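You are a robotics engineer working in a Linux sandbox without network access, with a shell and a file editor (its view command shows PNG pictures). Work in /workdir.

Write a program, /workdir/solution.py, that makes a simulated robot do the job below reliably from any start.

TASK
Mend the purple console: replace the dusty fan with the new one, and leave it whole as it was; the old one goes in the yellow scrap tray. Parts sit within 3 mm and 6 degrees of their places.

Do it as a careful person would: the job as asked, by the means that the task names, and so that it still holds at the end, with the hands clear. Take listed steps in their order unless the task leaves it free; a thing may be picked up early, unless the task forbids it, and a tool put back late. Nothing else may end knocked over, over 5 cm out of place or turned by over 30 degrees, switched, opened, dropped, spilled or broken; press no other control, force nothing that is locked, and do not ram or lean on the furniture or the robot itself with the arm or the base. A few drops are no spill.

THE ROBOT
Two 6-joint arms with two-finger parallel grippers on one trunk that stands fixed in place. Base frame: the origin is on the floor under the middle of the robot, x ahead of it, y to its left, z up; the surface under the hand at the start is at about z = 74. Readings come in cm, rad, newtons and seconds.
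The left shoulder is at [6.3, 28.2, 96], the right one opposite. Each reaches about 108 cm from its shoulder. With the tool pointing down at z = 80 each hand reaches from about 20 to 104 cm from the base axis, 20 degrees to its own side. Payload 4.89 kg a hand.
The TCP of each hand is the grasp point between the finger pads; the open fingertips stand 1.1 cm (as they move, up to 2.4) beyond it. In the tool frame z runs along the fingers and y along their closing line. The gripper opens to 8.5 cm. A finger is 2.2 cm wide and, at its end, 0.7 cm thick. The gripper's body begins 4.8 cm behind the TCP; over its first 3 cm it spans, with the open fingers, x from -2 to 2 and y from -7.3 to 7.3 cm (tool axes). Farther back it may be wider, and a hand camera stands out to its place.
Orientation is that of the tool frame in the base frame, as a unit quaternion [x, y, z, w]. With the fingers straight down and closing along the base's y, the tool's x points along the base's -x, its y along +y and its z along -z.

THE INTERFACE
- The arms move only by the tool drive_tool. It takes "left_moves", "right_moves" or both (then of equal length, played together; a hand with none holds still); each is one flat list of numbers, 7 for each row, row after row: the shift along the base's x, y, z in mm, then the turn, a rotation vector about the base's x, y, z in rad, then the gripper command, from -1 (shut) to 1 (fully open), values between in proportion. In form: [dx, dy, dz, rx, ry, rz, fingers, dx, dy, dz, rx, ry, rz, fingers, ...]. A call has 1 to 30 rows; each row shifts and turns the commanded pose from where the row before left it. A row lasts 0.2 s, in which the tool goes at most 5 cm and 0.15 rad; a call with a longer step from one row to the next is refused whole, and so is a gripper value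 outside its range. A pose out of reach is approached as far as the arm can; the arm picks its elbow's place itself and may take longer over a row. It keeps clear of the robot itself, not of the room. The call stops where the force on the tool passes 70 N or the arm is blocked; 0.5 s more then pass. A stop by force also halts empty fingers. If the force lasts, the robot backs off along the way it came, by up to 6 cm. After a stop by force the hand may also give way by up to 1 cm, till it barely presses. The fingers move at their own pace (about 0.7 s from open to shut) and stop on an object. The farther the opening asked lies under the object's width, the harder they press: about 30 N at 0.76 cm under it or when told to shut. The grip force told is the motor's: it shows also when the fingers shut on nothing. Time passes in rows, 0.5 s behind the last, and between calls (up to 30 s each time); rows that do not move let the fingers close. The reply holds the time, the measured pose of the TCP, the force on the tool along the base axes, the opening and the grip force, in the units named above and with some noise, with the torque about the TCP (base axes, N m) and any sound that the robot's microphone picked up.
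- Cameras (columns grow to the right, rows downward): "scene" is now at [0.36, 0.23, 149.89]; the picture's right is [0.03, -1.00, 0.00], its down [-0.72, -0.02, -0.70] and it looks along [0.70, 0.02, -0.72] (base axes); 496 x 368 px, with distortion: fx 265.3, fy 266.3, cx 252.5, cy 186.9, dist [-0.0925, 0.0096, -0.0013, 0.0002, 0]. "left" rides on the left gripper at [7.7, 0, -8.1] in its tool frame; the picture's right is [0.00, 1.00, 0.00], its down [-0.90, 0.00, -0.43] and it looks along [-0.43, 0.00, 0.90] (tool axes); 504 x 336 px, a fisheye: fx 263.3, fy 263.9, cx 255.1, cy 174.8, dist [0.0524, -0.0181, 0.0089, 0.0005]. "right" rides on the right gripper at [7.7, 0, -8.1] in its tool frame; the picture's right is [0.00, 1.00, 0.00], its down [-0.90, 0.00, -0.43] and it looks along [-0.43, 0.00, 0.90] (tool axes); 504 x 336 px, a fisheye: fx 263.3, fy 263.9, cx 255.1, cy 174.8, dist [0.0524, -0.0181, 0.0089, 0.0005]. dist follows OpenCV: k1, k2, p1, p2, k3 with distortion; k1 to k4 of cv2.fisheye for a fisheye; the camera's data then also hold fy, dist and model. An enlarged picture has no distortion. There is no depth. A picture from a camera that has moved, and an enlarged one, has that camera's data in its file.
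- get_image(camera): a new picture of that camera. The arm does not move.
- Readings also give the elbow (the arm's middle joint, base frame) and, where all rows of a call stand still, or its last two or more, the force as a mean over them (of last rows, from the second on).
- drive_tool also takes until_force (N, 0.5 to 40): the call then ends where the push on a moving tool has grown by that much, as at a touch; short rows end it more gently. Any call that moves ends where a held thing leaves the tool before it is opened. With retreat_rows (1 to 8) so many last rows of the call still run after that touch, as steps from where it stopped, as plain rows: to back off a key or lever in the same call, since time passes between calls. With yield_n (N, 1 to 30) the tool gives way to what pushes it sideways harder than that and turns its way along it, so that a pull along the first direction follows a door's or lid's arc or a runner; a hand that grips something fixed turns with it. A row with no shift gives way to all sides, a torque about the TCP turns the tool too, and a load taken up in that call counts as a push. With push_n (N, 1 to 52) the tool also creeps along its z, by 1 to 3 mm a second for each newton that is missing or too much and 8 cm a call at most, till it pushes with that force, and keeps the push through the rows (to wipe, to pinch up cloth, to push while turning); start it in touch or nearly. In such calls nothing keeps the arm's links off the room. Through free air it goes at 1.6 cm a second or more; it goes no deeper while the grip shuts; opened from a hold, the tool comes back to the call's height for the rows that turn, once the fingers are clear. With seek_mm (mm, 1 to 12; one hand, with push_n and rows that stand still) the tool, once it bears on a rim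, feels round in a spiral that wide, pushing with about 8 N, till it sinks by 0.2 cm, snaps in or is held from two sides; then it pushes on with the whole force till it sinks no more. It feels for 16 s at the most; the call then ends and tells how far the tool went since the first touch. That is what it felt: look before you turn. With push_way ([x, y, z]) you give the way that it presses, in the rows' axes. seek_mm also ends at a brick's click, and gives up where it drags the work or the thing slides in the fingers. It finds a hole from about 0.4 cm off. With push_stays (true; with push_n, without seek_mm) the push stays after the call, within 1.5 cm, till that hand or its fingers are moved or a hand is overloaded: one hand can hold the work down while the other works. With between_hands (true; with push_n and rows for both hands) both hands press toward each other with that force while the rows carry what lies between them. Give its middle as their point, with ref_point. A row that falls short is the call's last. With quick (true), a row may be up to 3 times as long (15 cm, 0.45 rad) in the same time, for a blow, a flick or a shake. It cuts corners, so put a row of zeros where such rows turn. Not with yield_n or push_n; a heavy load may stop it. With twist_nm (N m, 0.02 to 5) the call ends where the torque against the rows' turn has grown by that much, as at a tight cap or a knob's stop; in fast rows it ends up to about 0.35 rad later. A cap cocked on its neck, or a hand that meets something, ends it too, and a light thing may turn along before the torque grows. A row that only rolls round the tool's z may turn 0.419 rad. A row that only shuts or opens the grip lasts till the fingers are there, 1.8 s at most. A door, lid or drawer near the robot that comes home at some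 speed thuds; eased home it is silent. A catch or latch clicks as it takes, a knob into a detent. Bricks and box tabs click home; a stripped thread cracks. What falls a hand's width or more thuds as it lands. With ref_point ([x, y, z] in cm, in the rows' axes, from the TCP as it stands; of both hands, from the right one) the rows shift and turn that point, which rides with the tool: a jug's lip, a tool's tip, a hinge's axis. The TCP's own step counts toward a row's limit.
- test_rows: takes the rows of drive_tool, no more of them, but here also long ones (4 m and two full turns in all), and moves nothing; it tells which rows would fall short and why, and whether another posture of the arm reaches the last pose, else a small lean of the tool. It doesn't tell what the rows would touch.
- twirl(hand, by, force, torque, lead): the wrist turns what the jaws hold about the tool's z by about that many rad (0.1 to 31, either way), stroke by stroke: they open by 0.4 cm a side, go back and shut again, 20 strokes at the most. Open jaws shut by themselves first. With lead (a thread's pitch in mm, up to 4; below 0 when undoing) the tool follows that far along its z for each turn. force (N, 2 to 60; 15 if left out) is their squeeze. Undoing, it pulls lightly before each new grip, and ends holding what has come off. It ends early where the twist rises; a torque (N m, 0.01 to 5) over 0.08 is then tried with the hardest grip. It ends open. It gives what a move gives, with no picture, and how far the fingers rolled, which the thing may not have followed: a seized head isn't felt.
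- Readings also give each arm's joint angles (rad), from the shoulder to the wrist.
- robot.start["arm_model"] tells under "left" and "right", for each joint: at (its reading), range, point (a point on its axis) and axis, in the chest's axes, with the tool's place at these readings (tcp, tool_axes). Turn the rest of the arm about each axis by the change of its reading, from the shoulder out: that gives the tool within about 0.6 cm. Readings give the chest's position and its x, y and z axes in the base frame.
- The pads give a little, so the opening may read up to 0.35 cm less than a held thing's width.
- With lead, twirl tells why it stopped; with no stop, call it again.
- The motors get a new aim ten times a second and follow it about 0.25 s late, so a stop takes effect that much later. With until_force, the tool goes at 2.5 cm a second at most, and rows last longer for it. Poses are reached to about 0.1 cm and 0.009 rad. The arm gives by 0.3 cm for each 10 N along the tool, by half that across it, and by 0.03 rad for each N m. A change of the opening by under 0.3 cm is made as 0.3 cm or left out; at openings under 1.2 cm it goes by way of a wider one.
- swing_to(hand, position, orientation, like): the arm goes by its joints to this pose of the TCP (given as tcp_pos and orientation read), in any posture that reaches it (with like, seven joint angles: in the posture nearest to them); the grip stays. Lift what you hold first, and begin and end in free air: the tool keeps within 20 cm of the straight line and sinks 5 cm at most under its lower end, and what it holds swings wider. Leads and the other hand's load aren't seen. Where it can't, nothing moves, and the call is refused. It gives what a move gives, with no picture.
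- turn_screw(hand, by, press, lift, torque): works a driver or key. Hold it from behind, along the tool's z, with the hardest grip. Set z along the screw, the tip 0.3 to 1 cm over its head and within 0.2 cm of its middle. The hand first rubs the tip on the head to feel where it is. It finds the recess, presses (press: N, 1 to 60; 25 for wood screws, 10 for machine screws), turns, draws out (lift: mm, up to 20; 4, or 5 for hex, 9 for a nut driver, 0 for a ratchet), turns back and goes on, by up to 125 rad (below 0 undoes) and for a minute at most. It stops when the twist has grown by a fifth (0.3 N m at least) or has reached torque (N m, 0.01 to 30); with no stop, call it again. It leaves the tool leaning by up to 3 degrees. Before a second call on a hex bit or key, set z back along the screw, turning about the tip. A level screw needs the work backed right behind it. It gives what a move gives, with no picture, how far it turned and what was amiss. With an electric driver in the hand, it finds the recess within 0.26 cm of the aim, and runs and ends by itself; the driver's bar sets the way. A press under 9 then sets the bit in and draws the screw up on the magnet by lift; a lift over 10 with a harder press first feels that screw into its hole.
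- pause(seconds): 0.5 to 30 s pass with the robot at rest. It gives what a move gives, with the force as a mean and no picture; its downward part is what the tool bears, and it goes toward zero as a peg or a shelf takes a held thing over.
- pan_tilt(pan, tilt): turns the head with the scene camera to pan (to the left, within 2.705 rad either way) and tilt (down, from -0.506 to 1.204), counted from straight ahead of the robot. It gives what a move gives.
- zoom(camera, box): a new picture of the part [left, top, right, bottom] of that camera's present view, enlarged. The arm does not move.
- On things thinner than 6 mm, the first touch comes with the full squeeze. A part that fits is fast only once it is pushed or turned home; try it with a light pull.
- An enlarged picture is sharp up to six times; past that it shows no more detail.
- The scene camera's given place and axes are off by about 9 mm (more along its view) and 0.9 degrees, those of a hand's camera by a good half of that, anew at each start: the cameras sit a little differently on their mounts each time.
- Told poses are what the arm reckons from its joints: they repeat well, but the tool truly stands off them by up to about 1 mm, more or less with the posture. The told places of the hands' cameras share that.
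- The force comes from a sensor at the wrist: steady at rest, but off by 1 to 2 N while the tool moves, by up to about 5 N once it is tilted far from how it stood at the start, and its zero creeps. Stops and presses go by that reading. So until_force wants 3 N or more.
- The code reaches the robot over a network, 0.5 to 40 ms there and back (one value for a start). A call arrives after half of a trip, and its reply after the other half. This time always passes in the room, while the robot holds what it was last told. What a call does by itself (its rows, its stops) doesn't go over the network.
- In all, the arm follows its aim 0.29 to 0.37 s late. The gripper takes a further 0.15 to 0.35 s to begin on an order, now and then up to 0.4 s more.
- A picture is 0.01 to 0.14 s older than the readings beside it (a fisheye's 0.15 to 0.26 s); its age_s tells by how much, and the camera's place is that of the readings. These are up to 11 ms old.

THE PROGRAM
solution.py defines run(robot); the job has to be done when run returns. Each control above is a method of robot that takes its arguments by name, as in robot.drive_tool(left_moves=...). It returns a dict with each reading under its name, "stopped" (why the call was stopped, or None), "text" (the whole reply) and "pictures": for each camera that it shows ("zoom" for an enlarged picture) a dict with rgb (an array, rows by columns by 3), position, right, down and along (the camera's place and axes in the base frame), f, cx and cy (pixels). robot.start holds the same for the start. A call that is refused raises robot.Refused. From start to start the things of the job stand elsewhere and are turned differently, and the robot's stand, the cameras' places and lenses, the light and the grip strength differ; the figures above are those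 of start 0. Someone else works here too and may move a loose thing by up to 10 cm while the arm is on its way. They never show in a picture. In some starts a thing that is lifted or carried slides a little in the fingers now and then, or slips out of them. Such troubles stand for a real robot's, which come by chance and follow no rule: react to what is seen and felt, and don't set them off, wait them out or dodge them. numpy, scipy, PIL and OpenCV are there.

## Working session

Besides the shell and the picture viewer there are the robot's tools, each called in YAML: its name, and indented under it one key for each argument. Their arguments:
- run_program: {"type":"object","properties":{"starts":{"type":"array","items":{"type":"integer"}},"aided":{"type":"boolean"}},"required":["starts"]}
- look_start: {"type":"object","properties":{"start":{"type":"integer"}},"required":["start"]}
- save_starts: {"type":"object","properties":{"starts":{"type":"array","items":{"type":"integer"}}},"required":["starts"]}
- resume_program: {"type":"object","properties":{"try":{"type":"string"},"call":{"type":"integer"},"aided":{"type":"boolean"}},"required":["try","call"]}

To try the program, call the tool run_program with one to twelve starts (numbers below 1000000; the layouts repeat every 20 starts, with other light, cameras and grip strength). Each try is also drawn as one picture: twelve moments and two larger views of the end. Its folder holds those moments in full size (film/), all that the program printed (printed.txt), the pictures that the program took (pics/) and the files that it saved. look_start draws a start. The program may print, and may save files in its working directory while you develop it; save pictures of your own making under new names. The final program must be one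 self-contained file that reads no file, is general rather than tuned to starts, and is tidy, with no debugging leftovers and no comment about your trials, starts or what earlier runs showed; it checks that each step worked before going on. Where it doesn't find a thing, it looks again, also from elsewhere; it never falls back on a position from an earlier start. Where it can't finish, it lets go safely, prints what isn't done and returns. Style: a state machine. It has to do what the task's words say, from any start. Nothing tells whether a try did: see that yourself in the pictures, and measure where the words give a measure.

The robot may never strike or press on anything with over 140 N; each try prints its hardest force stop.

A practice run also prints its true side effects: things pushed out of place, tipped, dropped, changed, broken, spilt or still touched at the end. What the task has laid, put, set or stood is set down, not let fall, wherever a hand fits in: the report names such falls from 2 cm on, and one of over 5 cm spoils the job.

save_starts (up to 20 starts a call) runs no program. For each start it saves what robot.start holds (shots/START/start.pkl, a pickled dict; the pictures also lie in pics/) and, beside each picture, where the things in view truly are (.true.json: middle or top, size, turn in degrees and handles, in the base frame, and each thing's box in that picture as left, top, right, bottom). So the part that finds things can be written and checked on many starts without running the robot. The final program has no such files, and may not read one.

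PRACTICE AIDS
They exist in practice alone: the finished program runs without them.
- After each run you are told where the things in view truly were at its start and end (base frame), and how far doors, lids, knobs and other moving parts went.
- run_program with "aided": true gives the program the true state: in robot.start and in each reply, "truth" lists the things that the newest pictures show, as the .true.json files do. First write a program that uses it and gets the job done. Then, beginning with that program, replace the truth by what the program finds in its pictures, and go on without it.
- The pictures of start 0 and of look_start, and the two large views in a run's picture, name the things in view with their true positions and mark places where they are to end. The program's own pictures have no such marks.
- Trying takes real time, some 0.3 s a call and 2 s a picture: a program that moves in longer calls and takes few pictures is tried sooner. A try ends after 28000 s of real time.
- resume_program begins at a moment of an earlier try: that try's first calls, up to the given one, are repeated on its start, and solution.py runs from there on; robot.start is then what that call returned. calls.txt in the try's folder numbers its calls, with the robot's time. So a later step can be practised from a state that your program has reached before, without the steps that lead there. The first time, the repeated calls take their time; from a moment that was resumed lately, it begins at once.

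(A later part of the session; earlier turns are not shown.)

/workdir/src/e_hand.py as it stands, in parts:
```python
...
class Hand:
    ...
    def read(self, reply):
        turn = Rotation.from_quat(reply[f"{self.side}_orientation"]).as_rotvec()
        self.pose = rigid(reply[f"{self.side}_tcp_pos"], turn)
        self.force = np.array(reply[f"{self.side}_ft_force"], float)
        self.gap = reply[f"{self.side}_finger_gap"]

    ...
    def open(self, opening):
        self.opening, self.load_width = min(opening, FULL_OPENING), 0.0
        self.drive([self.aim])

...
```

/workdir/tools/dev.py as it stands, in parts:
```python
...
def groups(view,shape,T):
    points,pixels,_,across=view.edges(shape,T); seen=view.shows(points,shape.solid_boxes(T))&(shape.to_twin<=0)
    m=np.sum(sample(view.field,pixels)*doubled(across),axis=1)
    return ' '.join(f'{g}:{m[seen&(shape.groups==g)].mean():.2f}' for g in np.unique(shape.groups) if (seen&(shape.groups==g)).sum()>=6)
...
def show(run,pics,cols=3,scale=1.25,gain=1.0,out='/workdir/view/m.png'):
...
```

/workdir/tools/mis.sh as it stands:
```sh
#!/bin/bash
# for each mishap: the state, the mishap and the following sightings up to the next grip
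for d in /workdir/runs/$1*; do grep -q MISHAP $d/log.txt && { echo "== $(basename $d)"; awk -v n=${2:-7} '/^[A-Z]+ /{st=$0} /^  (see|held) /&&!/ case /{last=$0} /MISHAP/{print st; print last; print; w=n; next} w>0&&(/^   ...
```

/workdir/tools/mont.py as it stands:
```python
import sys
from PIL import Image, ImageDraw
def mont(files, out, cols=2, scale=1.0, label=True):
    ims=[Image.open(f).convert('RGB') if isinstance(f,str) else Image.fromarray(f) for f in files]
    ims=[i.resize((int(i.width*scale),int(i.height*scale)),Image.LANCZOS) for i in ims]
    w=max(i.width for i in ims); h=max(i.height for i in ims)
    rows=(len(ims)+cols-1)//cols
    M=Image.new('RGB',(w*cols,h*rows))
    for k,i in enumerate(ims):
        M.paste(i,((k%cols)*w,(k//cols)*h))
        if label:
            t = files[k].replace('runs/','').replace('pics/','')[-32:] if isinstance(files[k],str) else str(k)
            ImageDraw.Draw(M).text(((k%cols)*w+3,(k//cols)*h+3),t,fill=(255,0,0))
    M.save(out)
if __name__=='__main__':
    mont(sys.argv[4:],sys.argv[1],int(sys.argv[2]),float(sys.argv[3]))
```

run_program:
  starts: [75,78,79,80,81,82,83,84,85,86,87,88]
  aided: true

```text
start 75: the program ran to its end; ended at 333 s after 254 calls; force stops 0; side effects: none; picture: runs/027_start75/film.png
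truly, at the start (base frame, cm): new fan middle [71.0, -28.7, 75.6], turned 178.0 degrees; console cover middle [74.5, -12.0, 78.5], turned -90.0 degrees; scrap top [74.5, 6.2, 75.1], turned -90.0 degrees; yellow scrap tray middle [74.5, 6.2, 76.0], turned -90.0 degrees; console case middle [74.5, -12.0, 76.6], turned -90.0 degrees; work tray middle [74.5, -12.0, 74.3], turned -90.0 degrees
truly, at the end (base frame, cm): new fan middle [74.4, -8.5, 76.2], turned -90.0 degrees; console cover middle [74.4, -12.1, 78.5], turned -90.0 degrees; dusty fan middle [74.5, 6.3, 76.0], turned -90.0 degrees; scrap top [74.5, 6.2, 75.1], turned -90.0 degrees; console case middle [74.4, -12.1, 76.6], turned -90.0 degrees; work tray middle [74.5, -12.0, 74.3], turned -90.0 degrees; yellow scrap tray middle [74.5, 6.2, 76.0], turned -90.0 degrees; console leaflet middle [100.3, -5.1, 87.3], turned -84.0 degrees
The new fan is in, the console is closed, and the dusty fan lies in the scrap tray.
t 332.6 calls 254 pics 58

start 78: the program ran to its end; ended at 366 s after 265 calls; force stops 0; side effects: none; picture: runs/027_start78/film.png
truly, at the start (base frame, cm): new fan middle [63.9, -19.2, 75.6], turned -110.0 degrees; console cover middle [69.5, -2.0, 78.5], turned -90.0 degrees; scrap top [69.5, 16.2, 75.1], turned -90.0 degrees; yellow scrap tray middle [69.5, 16.2, 76.0], turned -90.0 degrees; console case middle [69.5, -2.0, 76.6], turned -90.0 degrees; work tray middle [69.5, -2.0, 74.3], turned -90.0 degrees
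truly, at the end (base frame, cm): new fan middle [69.7, 1.4, 76.2], turned -90.0 degrees; console cover middle [69.6, -2.1, 78.5], turned -90.0 degrees; dusty fan middle [69.5, 16.3, 76.0], turned -90.0 degrees; scrap top [69.5, 16.2, 75.1], turned -90.0 degrees; console case middle [69.6, -2.1, 76.6], turned -90.0 degrees; work tray middle [69.5, -2.0, 74.3], turned -90.0 degrees; yellow scrap tray middle [69.5, 16.2, 76.0], turned -90.0 degrees; console leaflet middle [96.2, -8.3, 87.3], turned -93.0 degrees
fit, air duct: it is not between the fingers
The new fan is in, the console is closed, and the dusty fan lies in the scrap tray.
t 365.9 calls 265 pics 61

start 79: the program ran to its end; ended at 362 s after 252 calls; force stops 0; side effects: none; picture: runs/027_start79/film.png
truly, at the start (base frame, cm): new fan middle [59.4, -26.4, 75.6], turned 175.0 degrees; console cover middle [64.5, -7.0, 78.5], turned -90.0 degrees; scrap top [64.5, 11.2, 75.1], turned -90.0 degrees; yellow scrap tray middle [64.5, 11.2, 76.0], turned -90.0 degrees; console case middle [64.5, -7.0, 76.6], turned -90.0 degrees; work tray middle [64.5, -7.0, 74.3], turned -90.0 degrees; console leaflet middle [89.6, -11.9, 87.3], turned -89.0 degrees
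truly, at the end (base frame, cm): new fan middle [64.6, -3.5, 76.2], turned -90.0 degrees; console cover middle [64.6, -7.1, 78.5], turned -90.0 degrees; dusty fan middle [64.5, 11.3, 76.0], turned -90.0 degrees; scrap top [64.5, 11.2, 75.1], turned -90.0 degrees; console case middle [64.6, -7.1, 76.6], turned -90.0 degrees; work tray middle [64.5, -7.0, 74.3], turned -90.0 degrees; yellow scrap tray middle [64.5, 11.2, 76.0], turned -90.0 degrees; console leaflet middle [89.6, -11.9, 87.3], turned -89.0 degrees
inspect, air duct: it isn't under the hand
The new fan is in, the console is closed, and the dusty fan lies in the scrap tray.
t 362.1 calls 252 pics 62

start 80: the program ran to its end; ended at 364 s after 277 calls; force stops 0; side effects: none; picture: runs/027_start80/film.png
truly, at the start (base frame, cm): new fan middle [67.5, -14.5, 75.6], turned -90.0 degrees; console cover middle [69.5, 3.0, 78.5], turned -90.0 degrees; scrap top [69.5, 21.2, 75.1], turned -90.0 degrees; yellow scrap tray middle [69.5, 21.2, 76.0], turned -90.0 degrees; work tray middle [69.5, 3.0, 74.3], turned -90.0 degrees; console case middle [69.5, 3.0, 76.6], turned -90.0 degrees; console leaflet middle [95.4, 1.8, 87.3], turned -88.0 degrees
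truly, at the end (base frame, cm): new fan middle [68.8, 5.9, 76.2], turned -88.0 degrees; console cover middle [68.9, 2.3, 78.5], turned -88.0 degrees; dusty fan middle [69.6, 21.3, 76.0], turned -90.0 degrees; scrap top [69.5, 21.2, 75.1], turned -90.0 degrees; console case middle [68.9, 2.3, 76.6], turned -88.0 degrees; work tray middle [69.5, 3.0, 74.3], turned -90.0 degrees; yellow scrap tray middle [69.5, 21.2, 76.0], turned -90.0 degrees; console leaflet middle [95.4, 1.8, 87.3], turned -88.0 degrees
fit, new fan: it is not between the fingers
The new fan is in, the console is closed, and the dusty fan lies in the scrap tray.
t 364.0 calls 277 pics 62

start 81: the program ran to its end; ended at 341 s after 252 calls; force stops 0; side effects: none; picture: runs/027_start81/film.png
truly, at the start (base frame, cm): new fan middle [61.7, -25.7, 75.6], turned 87.0 degrees; console cover middle [69.5, -7.0, 78.5], turned -90.0 degrees; scrap top [69.5, 11.2, 75.1], turned -90.0 degrees; console case middle [69.5, -7.0, 76.6], turned -90.0 degrees; work tray middle [69.5, -7.0, 74.3], turned -90.0 degrees; yellow scrap tray middle [69.5, 11.2, 76.0], turned -90.0 degrees; console leaflet middle [96.4, -1.8, 87.3], turned -91.0 degrees
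truly, at the end (base frame, cm): new fan middle [69.6, -3.6, 76.2], turned -90.0 degrees; console cover middle [69.6, -7.2, 78.5], turned -90.0 degrees; dusty fan middle [69.6, 11.3, 76.0], turned -90.0 degrees; scrap top [69.5, 11.2, 75.1], turned -90.0 degrees; console case middle [69.6, -7.2, 76.6], turned -90.0 degrees; work tray middle [69.5, -7.0, 74.3], turned -90.0 degrees; yellow scrap tray middle [69.5, 11.2, 76.0], turned -90.0 degrees; console leaflet middle [96.4, -1.8, 87.3], turned -91.0 degrees
The new fan is in, the console is closed, and the dusty fan lies in the scrap tray.
t 341.2 calls 252 pics 60

start 82: the program ran to its end; ended at 332 s after 254 calls; force stops 0; side effects: none; picture: runs/027_start82/film.png
truly, at the start (base frame, cm): new fan middle [72.0, -16.0, 75.6], turned 93.0 degrees; console cover middle [74.5, 3.0, 78.5], turned -90.0 degrees; scrap top [74.5, 21.2, 75.1], turned -90.0 degrees; yellow scrap tray middle [74.5, 21.2, 76.0], turned -90.0 degrees; console case middle [74.5, 3.0, 76.6], turned -90.0 degrees; work tray middle [74.5, 3.0, 74.3], turned -90.0 degrees; console leaflet middle [100.6, 1.5, 87.3], turned -92.0 degrees
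truly, at the end (base frame, cm): new fan middle [74.5, 6.4, 76.2], turned -90.0 degrees; console cover middle [74.4, 2.8, 78.5], turned -90.0 degrees; dusty fan middle [74.4, 21.2, 76.0], turned -90.0 degrees; scrap top [74.5, 21.2, 75.1], turned -90.0 degrees; console case middle [74.4, 2.8, 76.6], turned -90.0 degrees; work tray middle [74.5, 3.0, 74.3], turned -90.0 degrees; yellow scrap tray middle [74.5, 21.2, 76.0], turned -90.0 degrees; console leaflet middle [100.6, 1.5, 87.3], turned -92.0 degrees
The new fan is in, the console is closed, and the dusty fan lies in the scrap tray.
t 332.0 calls 254 pics 60

start 83: the program ran to its end; ended at 422 s after 300 calls; force stops 0; side effects: none; picture: runs/027_start83/film.png
truly, at the start (base frame, cm): new fan middle [67.5, -19.5, 75.6], turned -90.0 degrees; console cover middle [69.5, -2.0, 78.5], turned -90.0 degrees; scrap top [69.5, 16.2, 75.1], turned -90.0 degrees; yellow scrap tray middle [69.5, 16.2, 76.0], turned -90.0 degrees; console case middle [69.5, -2.0, 76.6], turned -90.0 degrees; work tray middle [69.5, -2.0, 74.3], turned -90.0 degrees
truly, at the end (base frame, cm): new fan middle [69.8, 1.6, 76.2], turned -90.0 degrees; console cover middle [69.8, -2.0, 78.5], turned -90.0 degrees; dusty fan middle [69.6, 16.3, 76.0], turned -90.0 degrees; scrap top [69.5, 16.2, 75.1], turned -90.0 degrees; console case middle [69.8, -2.0, 76.6], turned -90.0 degrees; work tray middle [69.5, -2.0, 74.3], turned -90.0 degrees; yellow scrap tray middle [69.5, 16.2, 76.0], turned -90.0 degrees; console leaflet middle [94.8, -1.6, 87.3], turned -93.0 degrees
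park, fan bracket: it is not between the fingers
inspect, fan bracket: it isn't under the hand
fit, air duct: it is not between the fingers
The new fan is in, the console is closed, and the dusty fan lies in the scrap tray.
t 422.0 calls 300 pics 69

start 84: the program ran to its end; ended at 358 s after 267 calls; force stops 0; side effects: none; picture: runs/027_start84/film.png
truly, at the start (base frame, cm): new fan middle [68.6, -21.7, 75.6], turned -136.0 degrees; console cover middle [74.5, -2.0, 78.5], turned -90.0 degrees; scrap top [74.5, 16.2, 75.1], turned -90.0 degrees; yellow scrap tray middle [74.5, 16.2, 76.0], turned -90.0 degrees; console case middle [74.5, -2.0, 76.6], turned -90.0 degrees; work tray middle [74.5, -2.0, 74.3], turned -90.0 degrees
truly, at the end (base frame, cm): new fan middle [74.9, 1.6, 76.2], turned -90.0 degrees; console cover middle [74.8, -2.0, 78.5], turned -90.0 degrees; dusty fan middle [74.4, 16.2, 76.0], turned -90.0 degrees; scrap top [74.5, 16.2, 75.1], turned -90.0 degrees; console case middle [74.8, -2.0, 76.6], turned -90.0 degrees; work tray middle [74.5, -2.0, 74.3], turned -90.0 degrees; yellow scrap tray middle [74.5, 16.2, 76.0], turned -90.0 degrees; console leaflet middle [101.4, -2.2, 87.3], turned -88.0 degrees
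inspect, fan bracket: it isn't under the hand
The new fan is in, the console is closed, and the dusty fan lies in the scrap tray.
t 358.3 calls 267 pics 62

start 85: the program ran to its end; ended at 336 s after 251 calls; force stops 0; side effects: none; picture: runs/027_start85/film.png
truly, at the start (base frame, cm): new fan middle [59.0, -11.3, 75.6], turned 121.0 degrees; console cover middle [64.5, 3.0, 78.5], turned -90.0 degrees; scrap top [64.5, 21.2, 75.1], turned -90.0 degrees; console case middle [64.5, 3.0, 76.6], turned -90.0 degrees; work tray middle [64.5, 3.0, 74.3], turned -90.0 degrees; yellow scrap tray middle [64.5, 21.2, 76.0], turned -90.0 degrees; console leaflet middle [89.0, 8.3, 87.3], turned -93.0 degrees
truly, at the end (base frame, cm): new fan middle [64.6, 6.4, 76.2], turned -90.0 degrees; console cover middle [64.6, 2.8, 78.5], turned -90.0 degrees; dusty fan middle [64.5, 21.3, 76.0], turned -90.0 degrees; scrap top [64.5, 21.2, 75.1], turned -90.0 degrees; console case middle [64.6, 2.8, 76.6], turned -90.0 degrees; work tray middle [64.5, 3.0, 74.3], turned -90.0 degrees; yellow scrap tray middle [64.5, 21.2, 76.0], turned -90.0 degrees; console leaflet middle [89.0, 8.3, 87.3], turned -93.0 degrees
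The new fan is in, the console is closed, and the dusty fan lies in the scrap tray.
t 336.5 calls 251 pics 58

start 86: the program ran to its end; ended at 325 s after 244 calls; force stops 0; side effects: none; picture: runs/027_start86/film.png
truly, at the start (base frame, cm): new fan middle [62.8, -16.0, 75.6], turned 91.0 degrees; console cover middle [69.5, 3.0, 78.5], turned -90.0 degrees; scrap top [69.5, 21.2, 75.1], turned -90.0 degrees; yellow scrap tray middle [69.5, 21.2, 76.0], turned -90.0 degrees; console case middle [69.5, 3.0, 76.6], turned -90.0 degrees; work tray middle [69.5, 3.0, 74.3], turned -90.0 degrees
truly, at the end (base frame, cm): new fan middle [69.6, 6.6, 76.2], turned -90.0 degrees; console cover middle [69.5, 3.0, 78.5], turned -90.0 degrees; dusty fan middle [69.5, 21.4, 76.0], turned -90.0 degrees; scrap top [69.5, 21.2, 75.1], turned -90.0 degrees; console case middle [69.5, 3.0, 76.6], turned -90.0 degrees; work tray middle [69.5, 3.0, 74.3], turned -90.0 degrees; console leaflet middle [93.8, 0.1, 87.3], turned -89.0 degrees; yellow scrap tray middle [69.5, 21.2, 76.0], turned -90.0 degrees
The new fan is in, the console is closed, and the dusty fan lies in the scrap tray.
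t 324.8 calls 244 pics 57

start 87: the program ran to its end; ended at 379 s after 272 calls; force stops 0; side effects: none; picture: runs/027_start87/film.png
truly, at the start (base frame, cm): new fan middle [73.5, -19.0, 75.6], turned 160.0 degrees; console cover middle [79.5, -2.0, 78.5], turned -90.0 degrees; scrap top [79.5, 16.2, 75.1], turned -90.0 degrees; yellow scrap tray middle [79.5, 16.2, 76.0], turned -90.0 degrees; console case middle [79.5, -2.0, 76.6], turned -90.0 degrees; work tray middle [79.5, -2.0, 74.3], turned -90.0 degrees
truly, at the end (base frame, cm): new fan middle [79.2, 1.3, 76.2], turned -89.0 degrees; console cover middle [79.3, -2.3, 78.5], turned -89.0 degrees; dusty fan middle [79.4, 16.1, 76.0], turned -91.0 degrees; scrap top [79.5, 16.2, 75.1], turned -90.0 degrees; console case middle [79.3, -2.3, 76.6], turned -89.0 degrees; work tray middle [79.5, -2.0, 74.3], turned -90.0 degrees; console leaflet middle [103.7, 0.2, 87.3], turned -92.0 degrees; yellow scrap tray middle [79.5, 16.2, 76.0], turned -90.0 degrees
fit, new fan: it is not between the fingers
The new fan is in, the console is closed, and the dusty fan lies in the scrap tray.
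t 378.6 calls 272 pics 61

start 88: the program ran to its end; ended at 318 s after 240 calls; force stops 0; side effects: none; picture: runs/027_start88/film.png
truly, at the start (base frame, cm): new fan middle [60.2, -31.8, 75.6], turned -11.0 degrees; console cover middle [64.5, -12.0, 78.5], turned -90.0 degrees; scrap top [64.5, 6.2, 75.1], turned -90.0 degrees; yellow scrap tray middle [64.5, 6.2, 76.0], turned -90.0 degrees; console case middle [64.5, -12.0, 76.6], turned -90.0 degrees; work tray middle [64.5, -12.0, 74.3], turned -90.0 degrees; console leaflet middle [90.9, -16.6, 87.3], turned -89.0 degrees
truly, at the end (base frame, cm): new fan middle [64.7, -8.4, 76.2], turned -90.0 degrees; console cover middle [64.7, -11.9, 78.5], turned -90.0 degrees; dusty fan middle [64.6, 6.3, 76.0], turned -90.0 degrees; scrap top [64.5, 6.2, 75.1], turned -90.0 degrees; console case middle [64.7, -11.9, 76.6], turned -90.0 degrees; work tray middle [64.5, -12.0, 74.3], turned -90.0 degrees; yellow scrap tray middle [64.5, 6.2, 76.0], turned -90.0 degrees; console leaflet middle [90.9, -16.6, 87.3], turned -89.0 degrees
The new fan is in, the console is closed, and the dusty fan lies in the scrap tray.
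t 317.5 calls 240 pics 57
```

```bash
cd /workdir; for s in 80 83 87; do tools/mis.sh 027_start$s 2 | grep -v "^GRIP" | cut -c1-135; done; echo; grep -E "^(FIT|UNCLIP|GRIP|LIFT|PARK|SCRAP)|see .* case|seek_mm|MISHAP" runs/027_start80/log.txt | awk '/see/{k=$(NF-4)" "$(NF-3)" "$(NF-1); if(k!=p) print "    case",k; p=k; next} {print}' | cut -c1-130 | sed -n '12,42p'
```

```text
== 027_start80
FIT new fan step 4 #140 t=179.0
  held p31 new fan (67.32 -14.56 75.64 y0.0 t-0.4,0.1) slid (-0.07 -0.02 0.02 y-0.1 t-0.3,0.2) a=0.83 TRUE 67.5 -14.5 75.7 y0 t0
!! MISHAP it is not between the fingers
  see p32 new fan (67.84 -10.73 74.72 y0.3 t-1.1,0.3) a=0.95 1.9s TRUE 68.0 -10.6 74.7 y0 t0
  see p33 new fan (67.84 -10.70 74.67 y0.2 t-0.4,0.1) a=0.85 0.2s TRUE 68.0 -10.6 74.7 y0 t0
== 027_start83
PARK fan bracket step 2 #95 t=133.3
  held p20 fan bracket (69.73 1.61 78.44 y0.0 t0.0,0.3) slid (-0.02 0.04 0.05 y-0.0 t0.0,0.3) a=0.90 TRUE 69.7 1.6 78.4 y0 t0
!! MISHAP it is not between the fingers
  see p21 fan bracket (60.05 1.68 75.27 y-0.2 t0.4,-11.9) a=0.98 1.0s TRUE 60.0 1.7 74.0 y0 t18
  see p22 fan bracket (60.14 1.69 75.40 y-0.3 t0.6,-18.3) a=0.98 0.1s TRUE 60.0 1.7 74.0 y0 t18
INSPECT fan bracket step 5 #179 t=242.0
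  see p40 fan bracket None  4.6s TRUE 44.9 1.9 74.0 y-2 t0
!! MISHAP it isn't under the hand
  see p41 fan bracket (45.50 2.33 72.41 y-5.7 t3.8,-17.7) a=0.90 2.1s TRUE 44.9 1.9 74.0 y-2 t0
  see p42 fan bracket (44.89 1.92 74.02 y-1.6 t0.3,0.3) a=0.91 1.1s TRUE 44.9 1.9 74.0 y-2 t0
FIT air duct step 6 #228 t=309.3
  held p52 air duct (52.08 10.98 74.98 y-0.3 t-0.2,0.1) slid (0.07 0.02 0.01 y-0.3 t-0.1,0.1) a=0.88 TRUE 52.1 11.0 75.0 y0 t0
!! MISHAP it is not between the fingers
  see p53 air duct None  12.7s TRUE 52.7 9.2 74.0 y0 t0
  see p54 air duct (52.69 9.19 74.01 y-0.1 t-0.0,0.2) a=0.90 3.9s TRUE 52.7 9.2 74.0 y0 t0
== 027_start87
FIT new fan step 4 #141 t=190.2
  held p31 new fan (73.57 -19.12 75.63 y-109.9 t-0.1,-0.2) slid (0.08 -0.00 0.00 y0.1 t0.0,-0.3) a=0.82 TRUE 73.6 -19.1 75.6 y-110 t0
!! MISHAP it is not between the fingers
  see p32 new fan (73.37 -19.06 74.67 y-110.7 t-0.2,-0.1) a=0.92 0.1s TRUE 73.4 -19.0 74.7 y-111 t0
  see p33 new fan (73.40 -19.05 74.66 y-110.7 t-0.1,0.0) a=0.91 0.1s TRUE 73.4 -19.0 74.7 y-111 t0

LIFT fan bracket step 2 #90 t=117.8
PARK fan bracket step 2 #94 t=121.5
GRIP dusty fan step 3 #110 t=141.3
LIFT dusty fan step 3 #113 t=146.7
SCRAP dusty fan step 3 #117 t=150.4
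GRIP new fan step 4 #131 t=167.4
LIFT new fan step 4 #136 t=175.3
FIT new fan step 4 #140 t=179.0
!! MISHAP it is not between the fingers
GRIP new fan step 4 #152 t=195.0
LIFT new fan step 4 #157 t=202.9
FIT new fan step 4 #161 t=206.6
    case first touch: -0.71,
    case 69.0 2.4 y2
GRIP fan bracket step 5 #187 t=249.8
LIFT fan bracket step 5 #190 t=254.3
FIT fan bracket step 5 #194 t=258.0
    case first touch: -0.18,
    case 68.9 2.3 y2
GRIP air duct step 6 #220 t=292.7
LIFT air duct step 6 #223 t=298.4
FIT air duct step 6 #227 t=302.1
GRIP cover step 7 #249 t=327.0
LIFT cover step 7 #254 t=334.7
FIT cover step 7 #258 t=338.4
```

```bash
cd /workdir && awk '/^FIT new fan step 4 #161/{p=1} /^PREPARE fan bracket/{if(p) exit} p' runs/027_start80/log.txt | sed -E 's# [0-9.]+(/[-0-9.]+)+##' | cut -c1-250;  python3 - <<'EOF'
import sys; sys.path.insert(0,'tools')
from dev import *
show('027_start83',[41,42],2,0.9)
EOF
```

```text
FIT new fan step 4 #161 t=206.6
   #162 207.9 r3  (67.88 -12.64 82.37 y90.2 t0.2,-0.3) F [0.8, 0.6, -1.5] g 5.61  
   #163 210.4 r9  (69.49 4.52 82.42 y90.2 t0.2,-0.6) F [-0.4, 0.0, -1.4] g 5.61  
   #164 211.4 r2  (69.48 4.50 82.41 y90.2 t0.2,-0.6) F [-0.5, -0.2, -1.6] g 5.61  
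  held p35 new fan (69.40 6.54 79.55 y-0.3 t0.5,0.1) slid (-0.00 0.01 -0.05 y-0.1 t0.0,0.1) a=0.81 TRUE 69.5 6.5 79.7 y0 t0
  see p35 case (69.37 2.96 74.57 y0.0 t0.0,0.1) a=0.80 0.1s TRUE 69.5 3.0 74.7 y0 t0
   #166 214.1 r9 {'until_force': 5.0} (69.46 4.46 79.02 y90.2 t0.2,-0.6) F [0.3, 0.7, -1.0] g 5.61  
   #167 215.1 r2  (69.46 4.46 79.04 y90.2 t0.2,-0.6) F [0.3, 0.5, -1.0] g 5.61  
  held p36 new fan (69.38 6.35 76.30 y-0.3 t-0.1,0.1) slid (0.00 -0.14 0.12 y0.0 t-0.6,0.0) a=0.87 TRUE 69.5 6.5 76.3 y0 t0
  see p36 case (69.37 2.95 74.58 y0.0 t0.0,0.0) a=0.78 0.2s TRUE 69.5 3.0 74.7 y0 t0
   #169 216.6 r3  (69.50 4.66 78.91 y90.2 t0.3,-1.1) F [0.2, 0.7, -1.1] g 5.61  
   #170 217.9 r3  (69.48 4.66 78.88 y90.5 t-0.1,-0.7) F [0.3, 0.1, -0.7] g 5.61  
   #171 219.9 r11 {'until_force': 4.0} (69.48 4.58 78.27 y90.5 t-0.1,-0.6) F [0.5, -1.1, -0.7] g 5.61 TOUCH 
   #172 220.9 r2  (69.49 4.58 78.31 y90.5 t-0.1,-0.6) F [0.5, -1.2, -0.6] g 5.61  
  held p37 new fan (69.42 6.62 75.51 y0.2 t0.8,-0.2) slid (0.01 0.15 -0.06 y0.1 t1.0,-0.1) a=0.83 TRUE 69.5 6.6 75.6 y0 t1
  see p37 case (69.38 2.96 74.62 y-0.0 t0.0,0.0) a=0.79 0.1s TRUE 69.5 3.0 74.7 y0 t0
   #174 235.1 r3 {'push_n': 8.0, 'seek_mm': 4.0} (68.82 3.88 78.03 y92.4 t-0.3,-1.2) F [5.1, -0.5, 7.3] g 5.61  ['the right tool went since the first touch: [-0.68, -0.71, 0.01]']
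   #175 236.1 r2  (68.81 3.89 78.03 y92.4 t-0.3,-1.2) F [5.1, -0.4, 7.6] g 5.61  
  held p38 new fan (68.66 5.93 75.23 y2.0 t1.2,-0.3) slid (-0.01 -0.02 -0.01 y-0.1 t-0.2,0.1) a=0.83 TRUE 68.8 6.0 75.3 y2 t1
  see p38 case (68.85 2.36 74.57 y2.4 t-0.0,-0.0) a=0.80 0.1s TRUE 69.0 2.4 74.7 y2 t0
   #177 238.0 r1  (68.82 3.91 78.05 y92.5 t-0.0,-1.3) F [1.0, 0.3, -0.2] g 6.76  
   #178 239.7 r5  (68.57 3.83 80.49 y92.5 t-0.0,-1.3) F [0.6, 0.5, -1.2] g 6.76  
INSPECT new fan step 4 #178 t=239.7
  see p39 case (68.84 2.36 74.58 y2.4 t-0.0,-0.1) a=0.84 0.1s TRUE 69.0 2.4 74.7 y2 t0
  see p39 new fan (68.63 5.99 75.15 y2.3 t0.5,-0.1) a=0.79 0.1s TRUE 68.8 6.0 75.3 y2 t0
```

View /workdir/view/m.png

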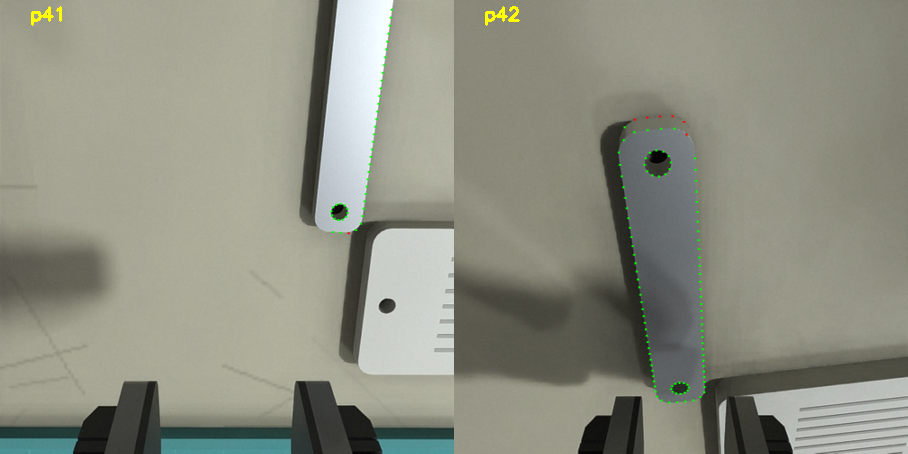

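```bash
cd /workdir && python3 - <<'EOF'
import re,glob
for f in sorted(glob.glob('/workdir/runs/02[4-7]*/log.txt')):
    L=open(f).read().split('\n'); part=''
    for i,l in enumerate(L):
        if l.startswith('FIT'): part=l.split(' step')[0][4:]
        if 'seek_mm' in l:
            prev=[p for p in L[:i] if p.startswith('   #')][-1]
            g=lambda s:(float(s.split()[1]),[float(x) for x in re.search(r'\((\S+) (\S+) (\S+) y',s).groups()])
            (t0,p0),(t1,p1)=g(prev),g(l)
            print(f.split('/')[-2][4:],f'{part:11s} {t1-t0:4.1f}s moved',[round(b-a,2) for a,b in zip(p0,p1)],'|',re.sub(r".*since the first touch: ","",l)[:22])
EOF
```

```text
start40 fan bracket  7.6s moved [-0.08, -0.07, -0.41] | [-0.07, -0.11, -0.35]'
start42 fan bracket  6.0s moved [-0.12, -0.11, -0.35] | [-0.11, -0.12, 0.02]']
start44 fan bracket  7.9s moved [-0.05, 0.04, -0.22] | [-0.08, 0.0, 0.05]']
start45 new fan      7.1s moved [-0.17, -0.24, -0.39] | [-0.15, -0.21, -0.32]'
start48 fan bracket  6.4s moved [-0.15, -0.07, -0.35] | [-0.16, -0.08, 0.02]']
start48 air duct     7.5s moved [-0.1, -0.4, -0.63] | [-0.06, -0.38, -0.05]'
start49 fan bracket  6.8s moved [-0.21, -0.2, -0.34] | [-0.18, -0.18, -0.32]'
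start50 fan bracket  6.5s moved [-0.04, -0.11, -0.31] | [-0.05, -0.11, 0.03]']
start51 fan bracket  7.7s moved [-0.05, -0.18, -0.41] | [-0.04, -0.18, -0.34]'
start55 fan bracket  6.2s moved [-0.21, -0.4, -0.36] | [-0.2, -0.41, 0.03]']
start56 fan bracket  5.9s moved [-0.01, -0.17, -0.35] | [-0.02, -0.16, 0.02]']
start57 fan bracket  6.2s moved [-0.06, -0.12, -0.34] | [-0.06, -0.14, 0.03]']
start60 fan bracket  7.6s moved [-0.23, -0.28, -0.35] | [-0.22, -0.29, -0.24]'
start64 fan bracket  7.5s moved [0.06, -0.07, -0.36] | [0.04, -0.06, -0.32]']
start68 fan bracket 17.7s moved [0.17, 0.4, -0.36] | [0.14, 0.38, -0.01]']
start69 fan bracket  6.9s moved [-0.09, -0.16, -0.39] | [-0.08, -0.16, -0.29]'
start71 new fan      6.8s moved [-0.12, -0.26, -0.33] | [-0.07, -0.24, 0.02]']
start71 fan bracket  6.7s moved [-0.23, -0.17, -0.31] | [-0.26, -0.18, 0.03]']
start73 fan bracket  6.2s moved [-0.1, -0.16, -0.36] | [-0.08, -0.15, 0.0]']
start74 fan bracket  6.9s moved [-0.04, -0.07, -0.4] | [-0.01, -0.08, -0.32]'
start77 new fan      6.3s moved [-0.23, -0.12, -0.33] | [-0.19, -0.15, 0.02]']
start77 fan bracket  7.2s moved [-0.1, -0.13, -0.34] | [-0.13, -0.12, -0.29]'
start75 new fan      6.0s moved [-0.06, -0.15, -0.29] | [-0.07, -0.16, 0.03]']
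start78 fan bracket  7.4s moved [-0.1, -0.16, -0.37] | [-0.1, -0.18, -0.35]']
start79 fan bracket  2.6s moved [-0.03, -0.03, -0.49] | [-0.04, -0.02, -0.43]'
start80 new fan     14.2s moved [-0.67, -0.7, -0.28] | [-0.68, -0.71, 0.01]']
start80 fan bracket  6.2s moved [-0.14, -0.17, -0.37] | [-0.12, -0.18, 0.01]']
start81 fan bracket  6.1s moved [-0.13, -0.28, -0.37] | [-0.14, -0.27, 0.01]']
start82 fan bracket  6.7s moved [0.02, -0.21, -0.43] | [0.01, -0.23, 0.02]']
start84 fan bracket  5.7s moved [0.09, -0.05, -0.34] | [0.08, -0.06, 0.02]']
start85 fan bracket  6.2s moved [-0.07, -0.08, -0.37] | [-0.1, -0.1, 0.02]']
start87 new fan     17.8s moved [-0.54, -0.27, -0.33] | [-0.55, -0.27, 0.0]']
```

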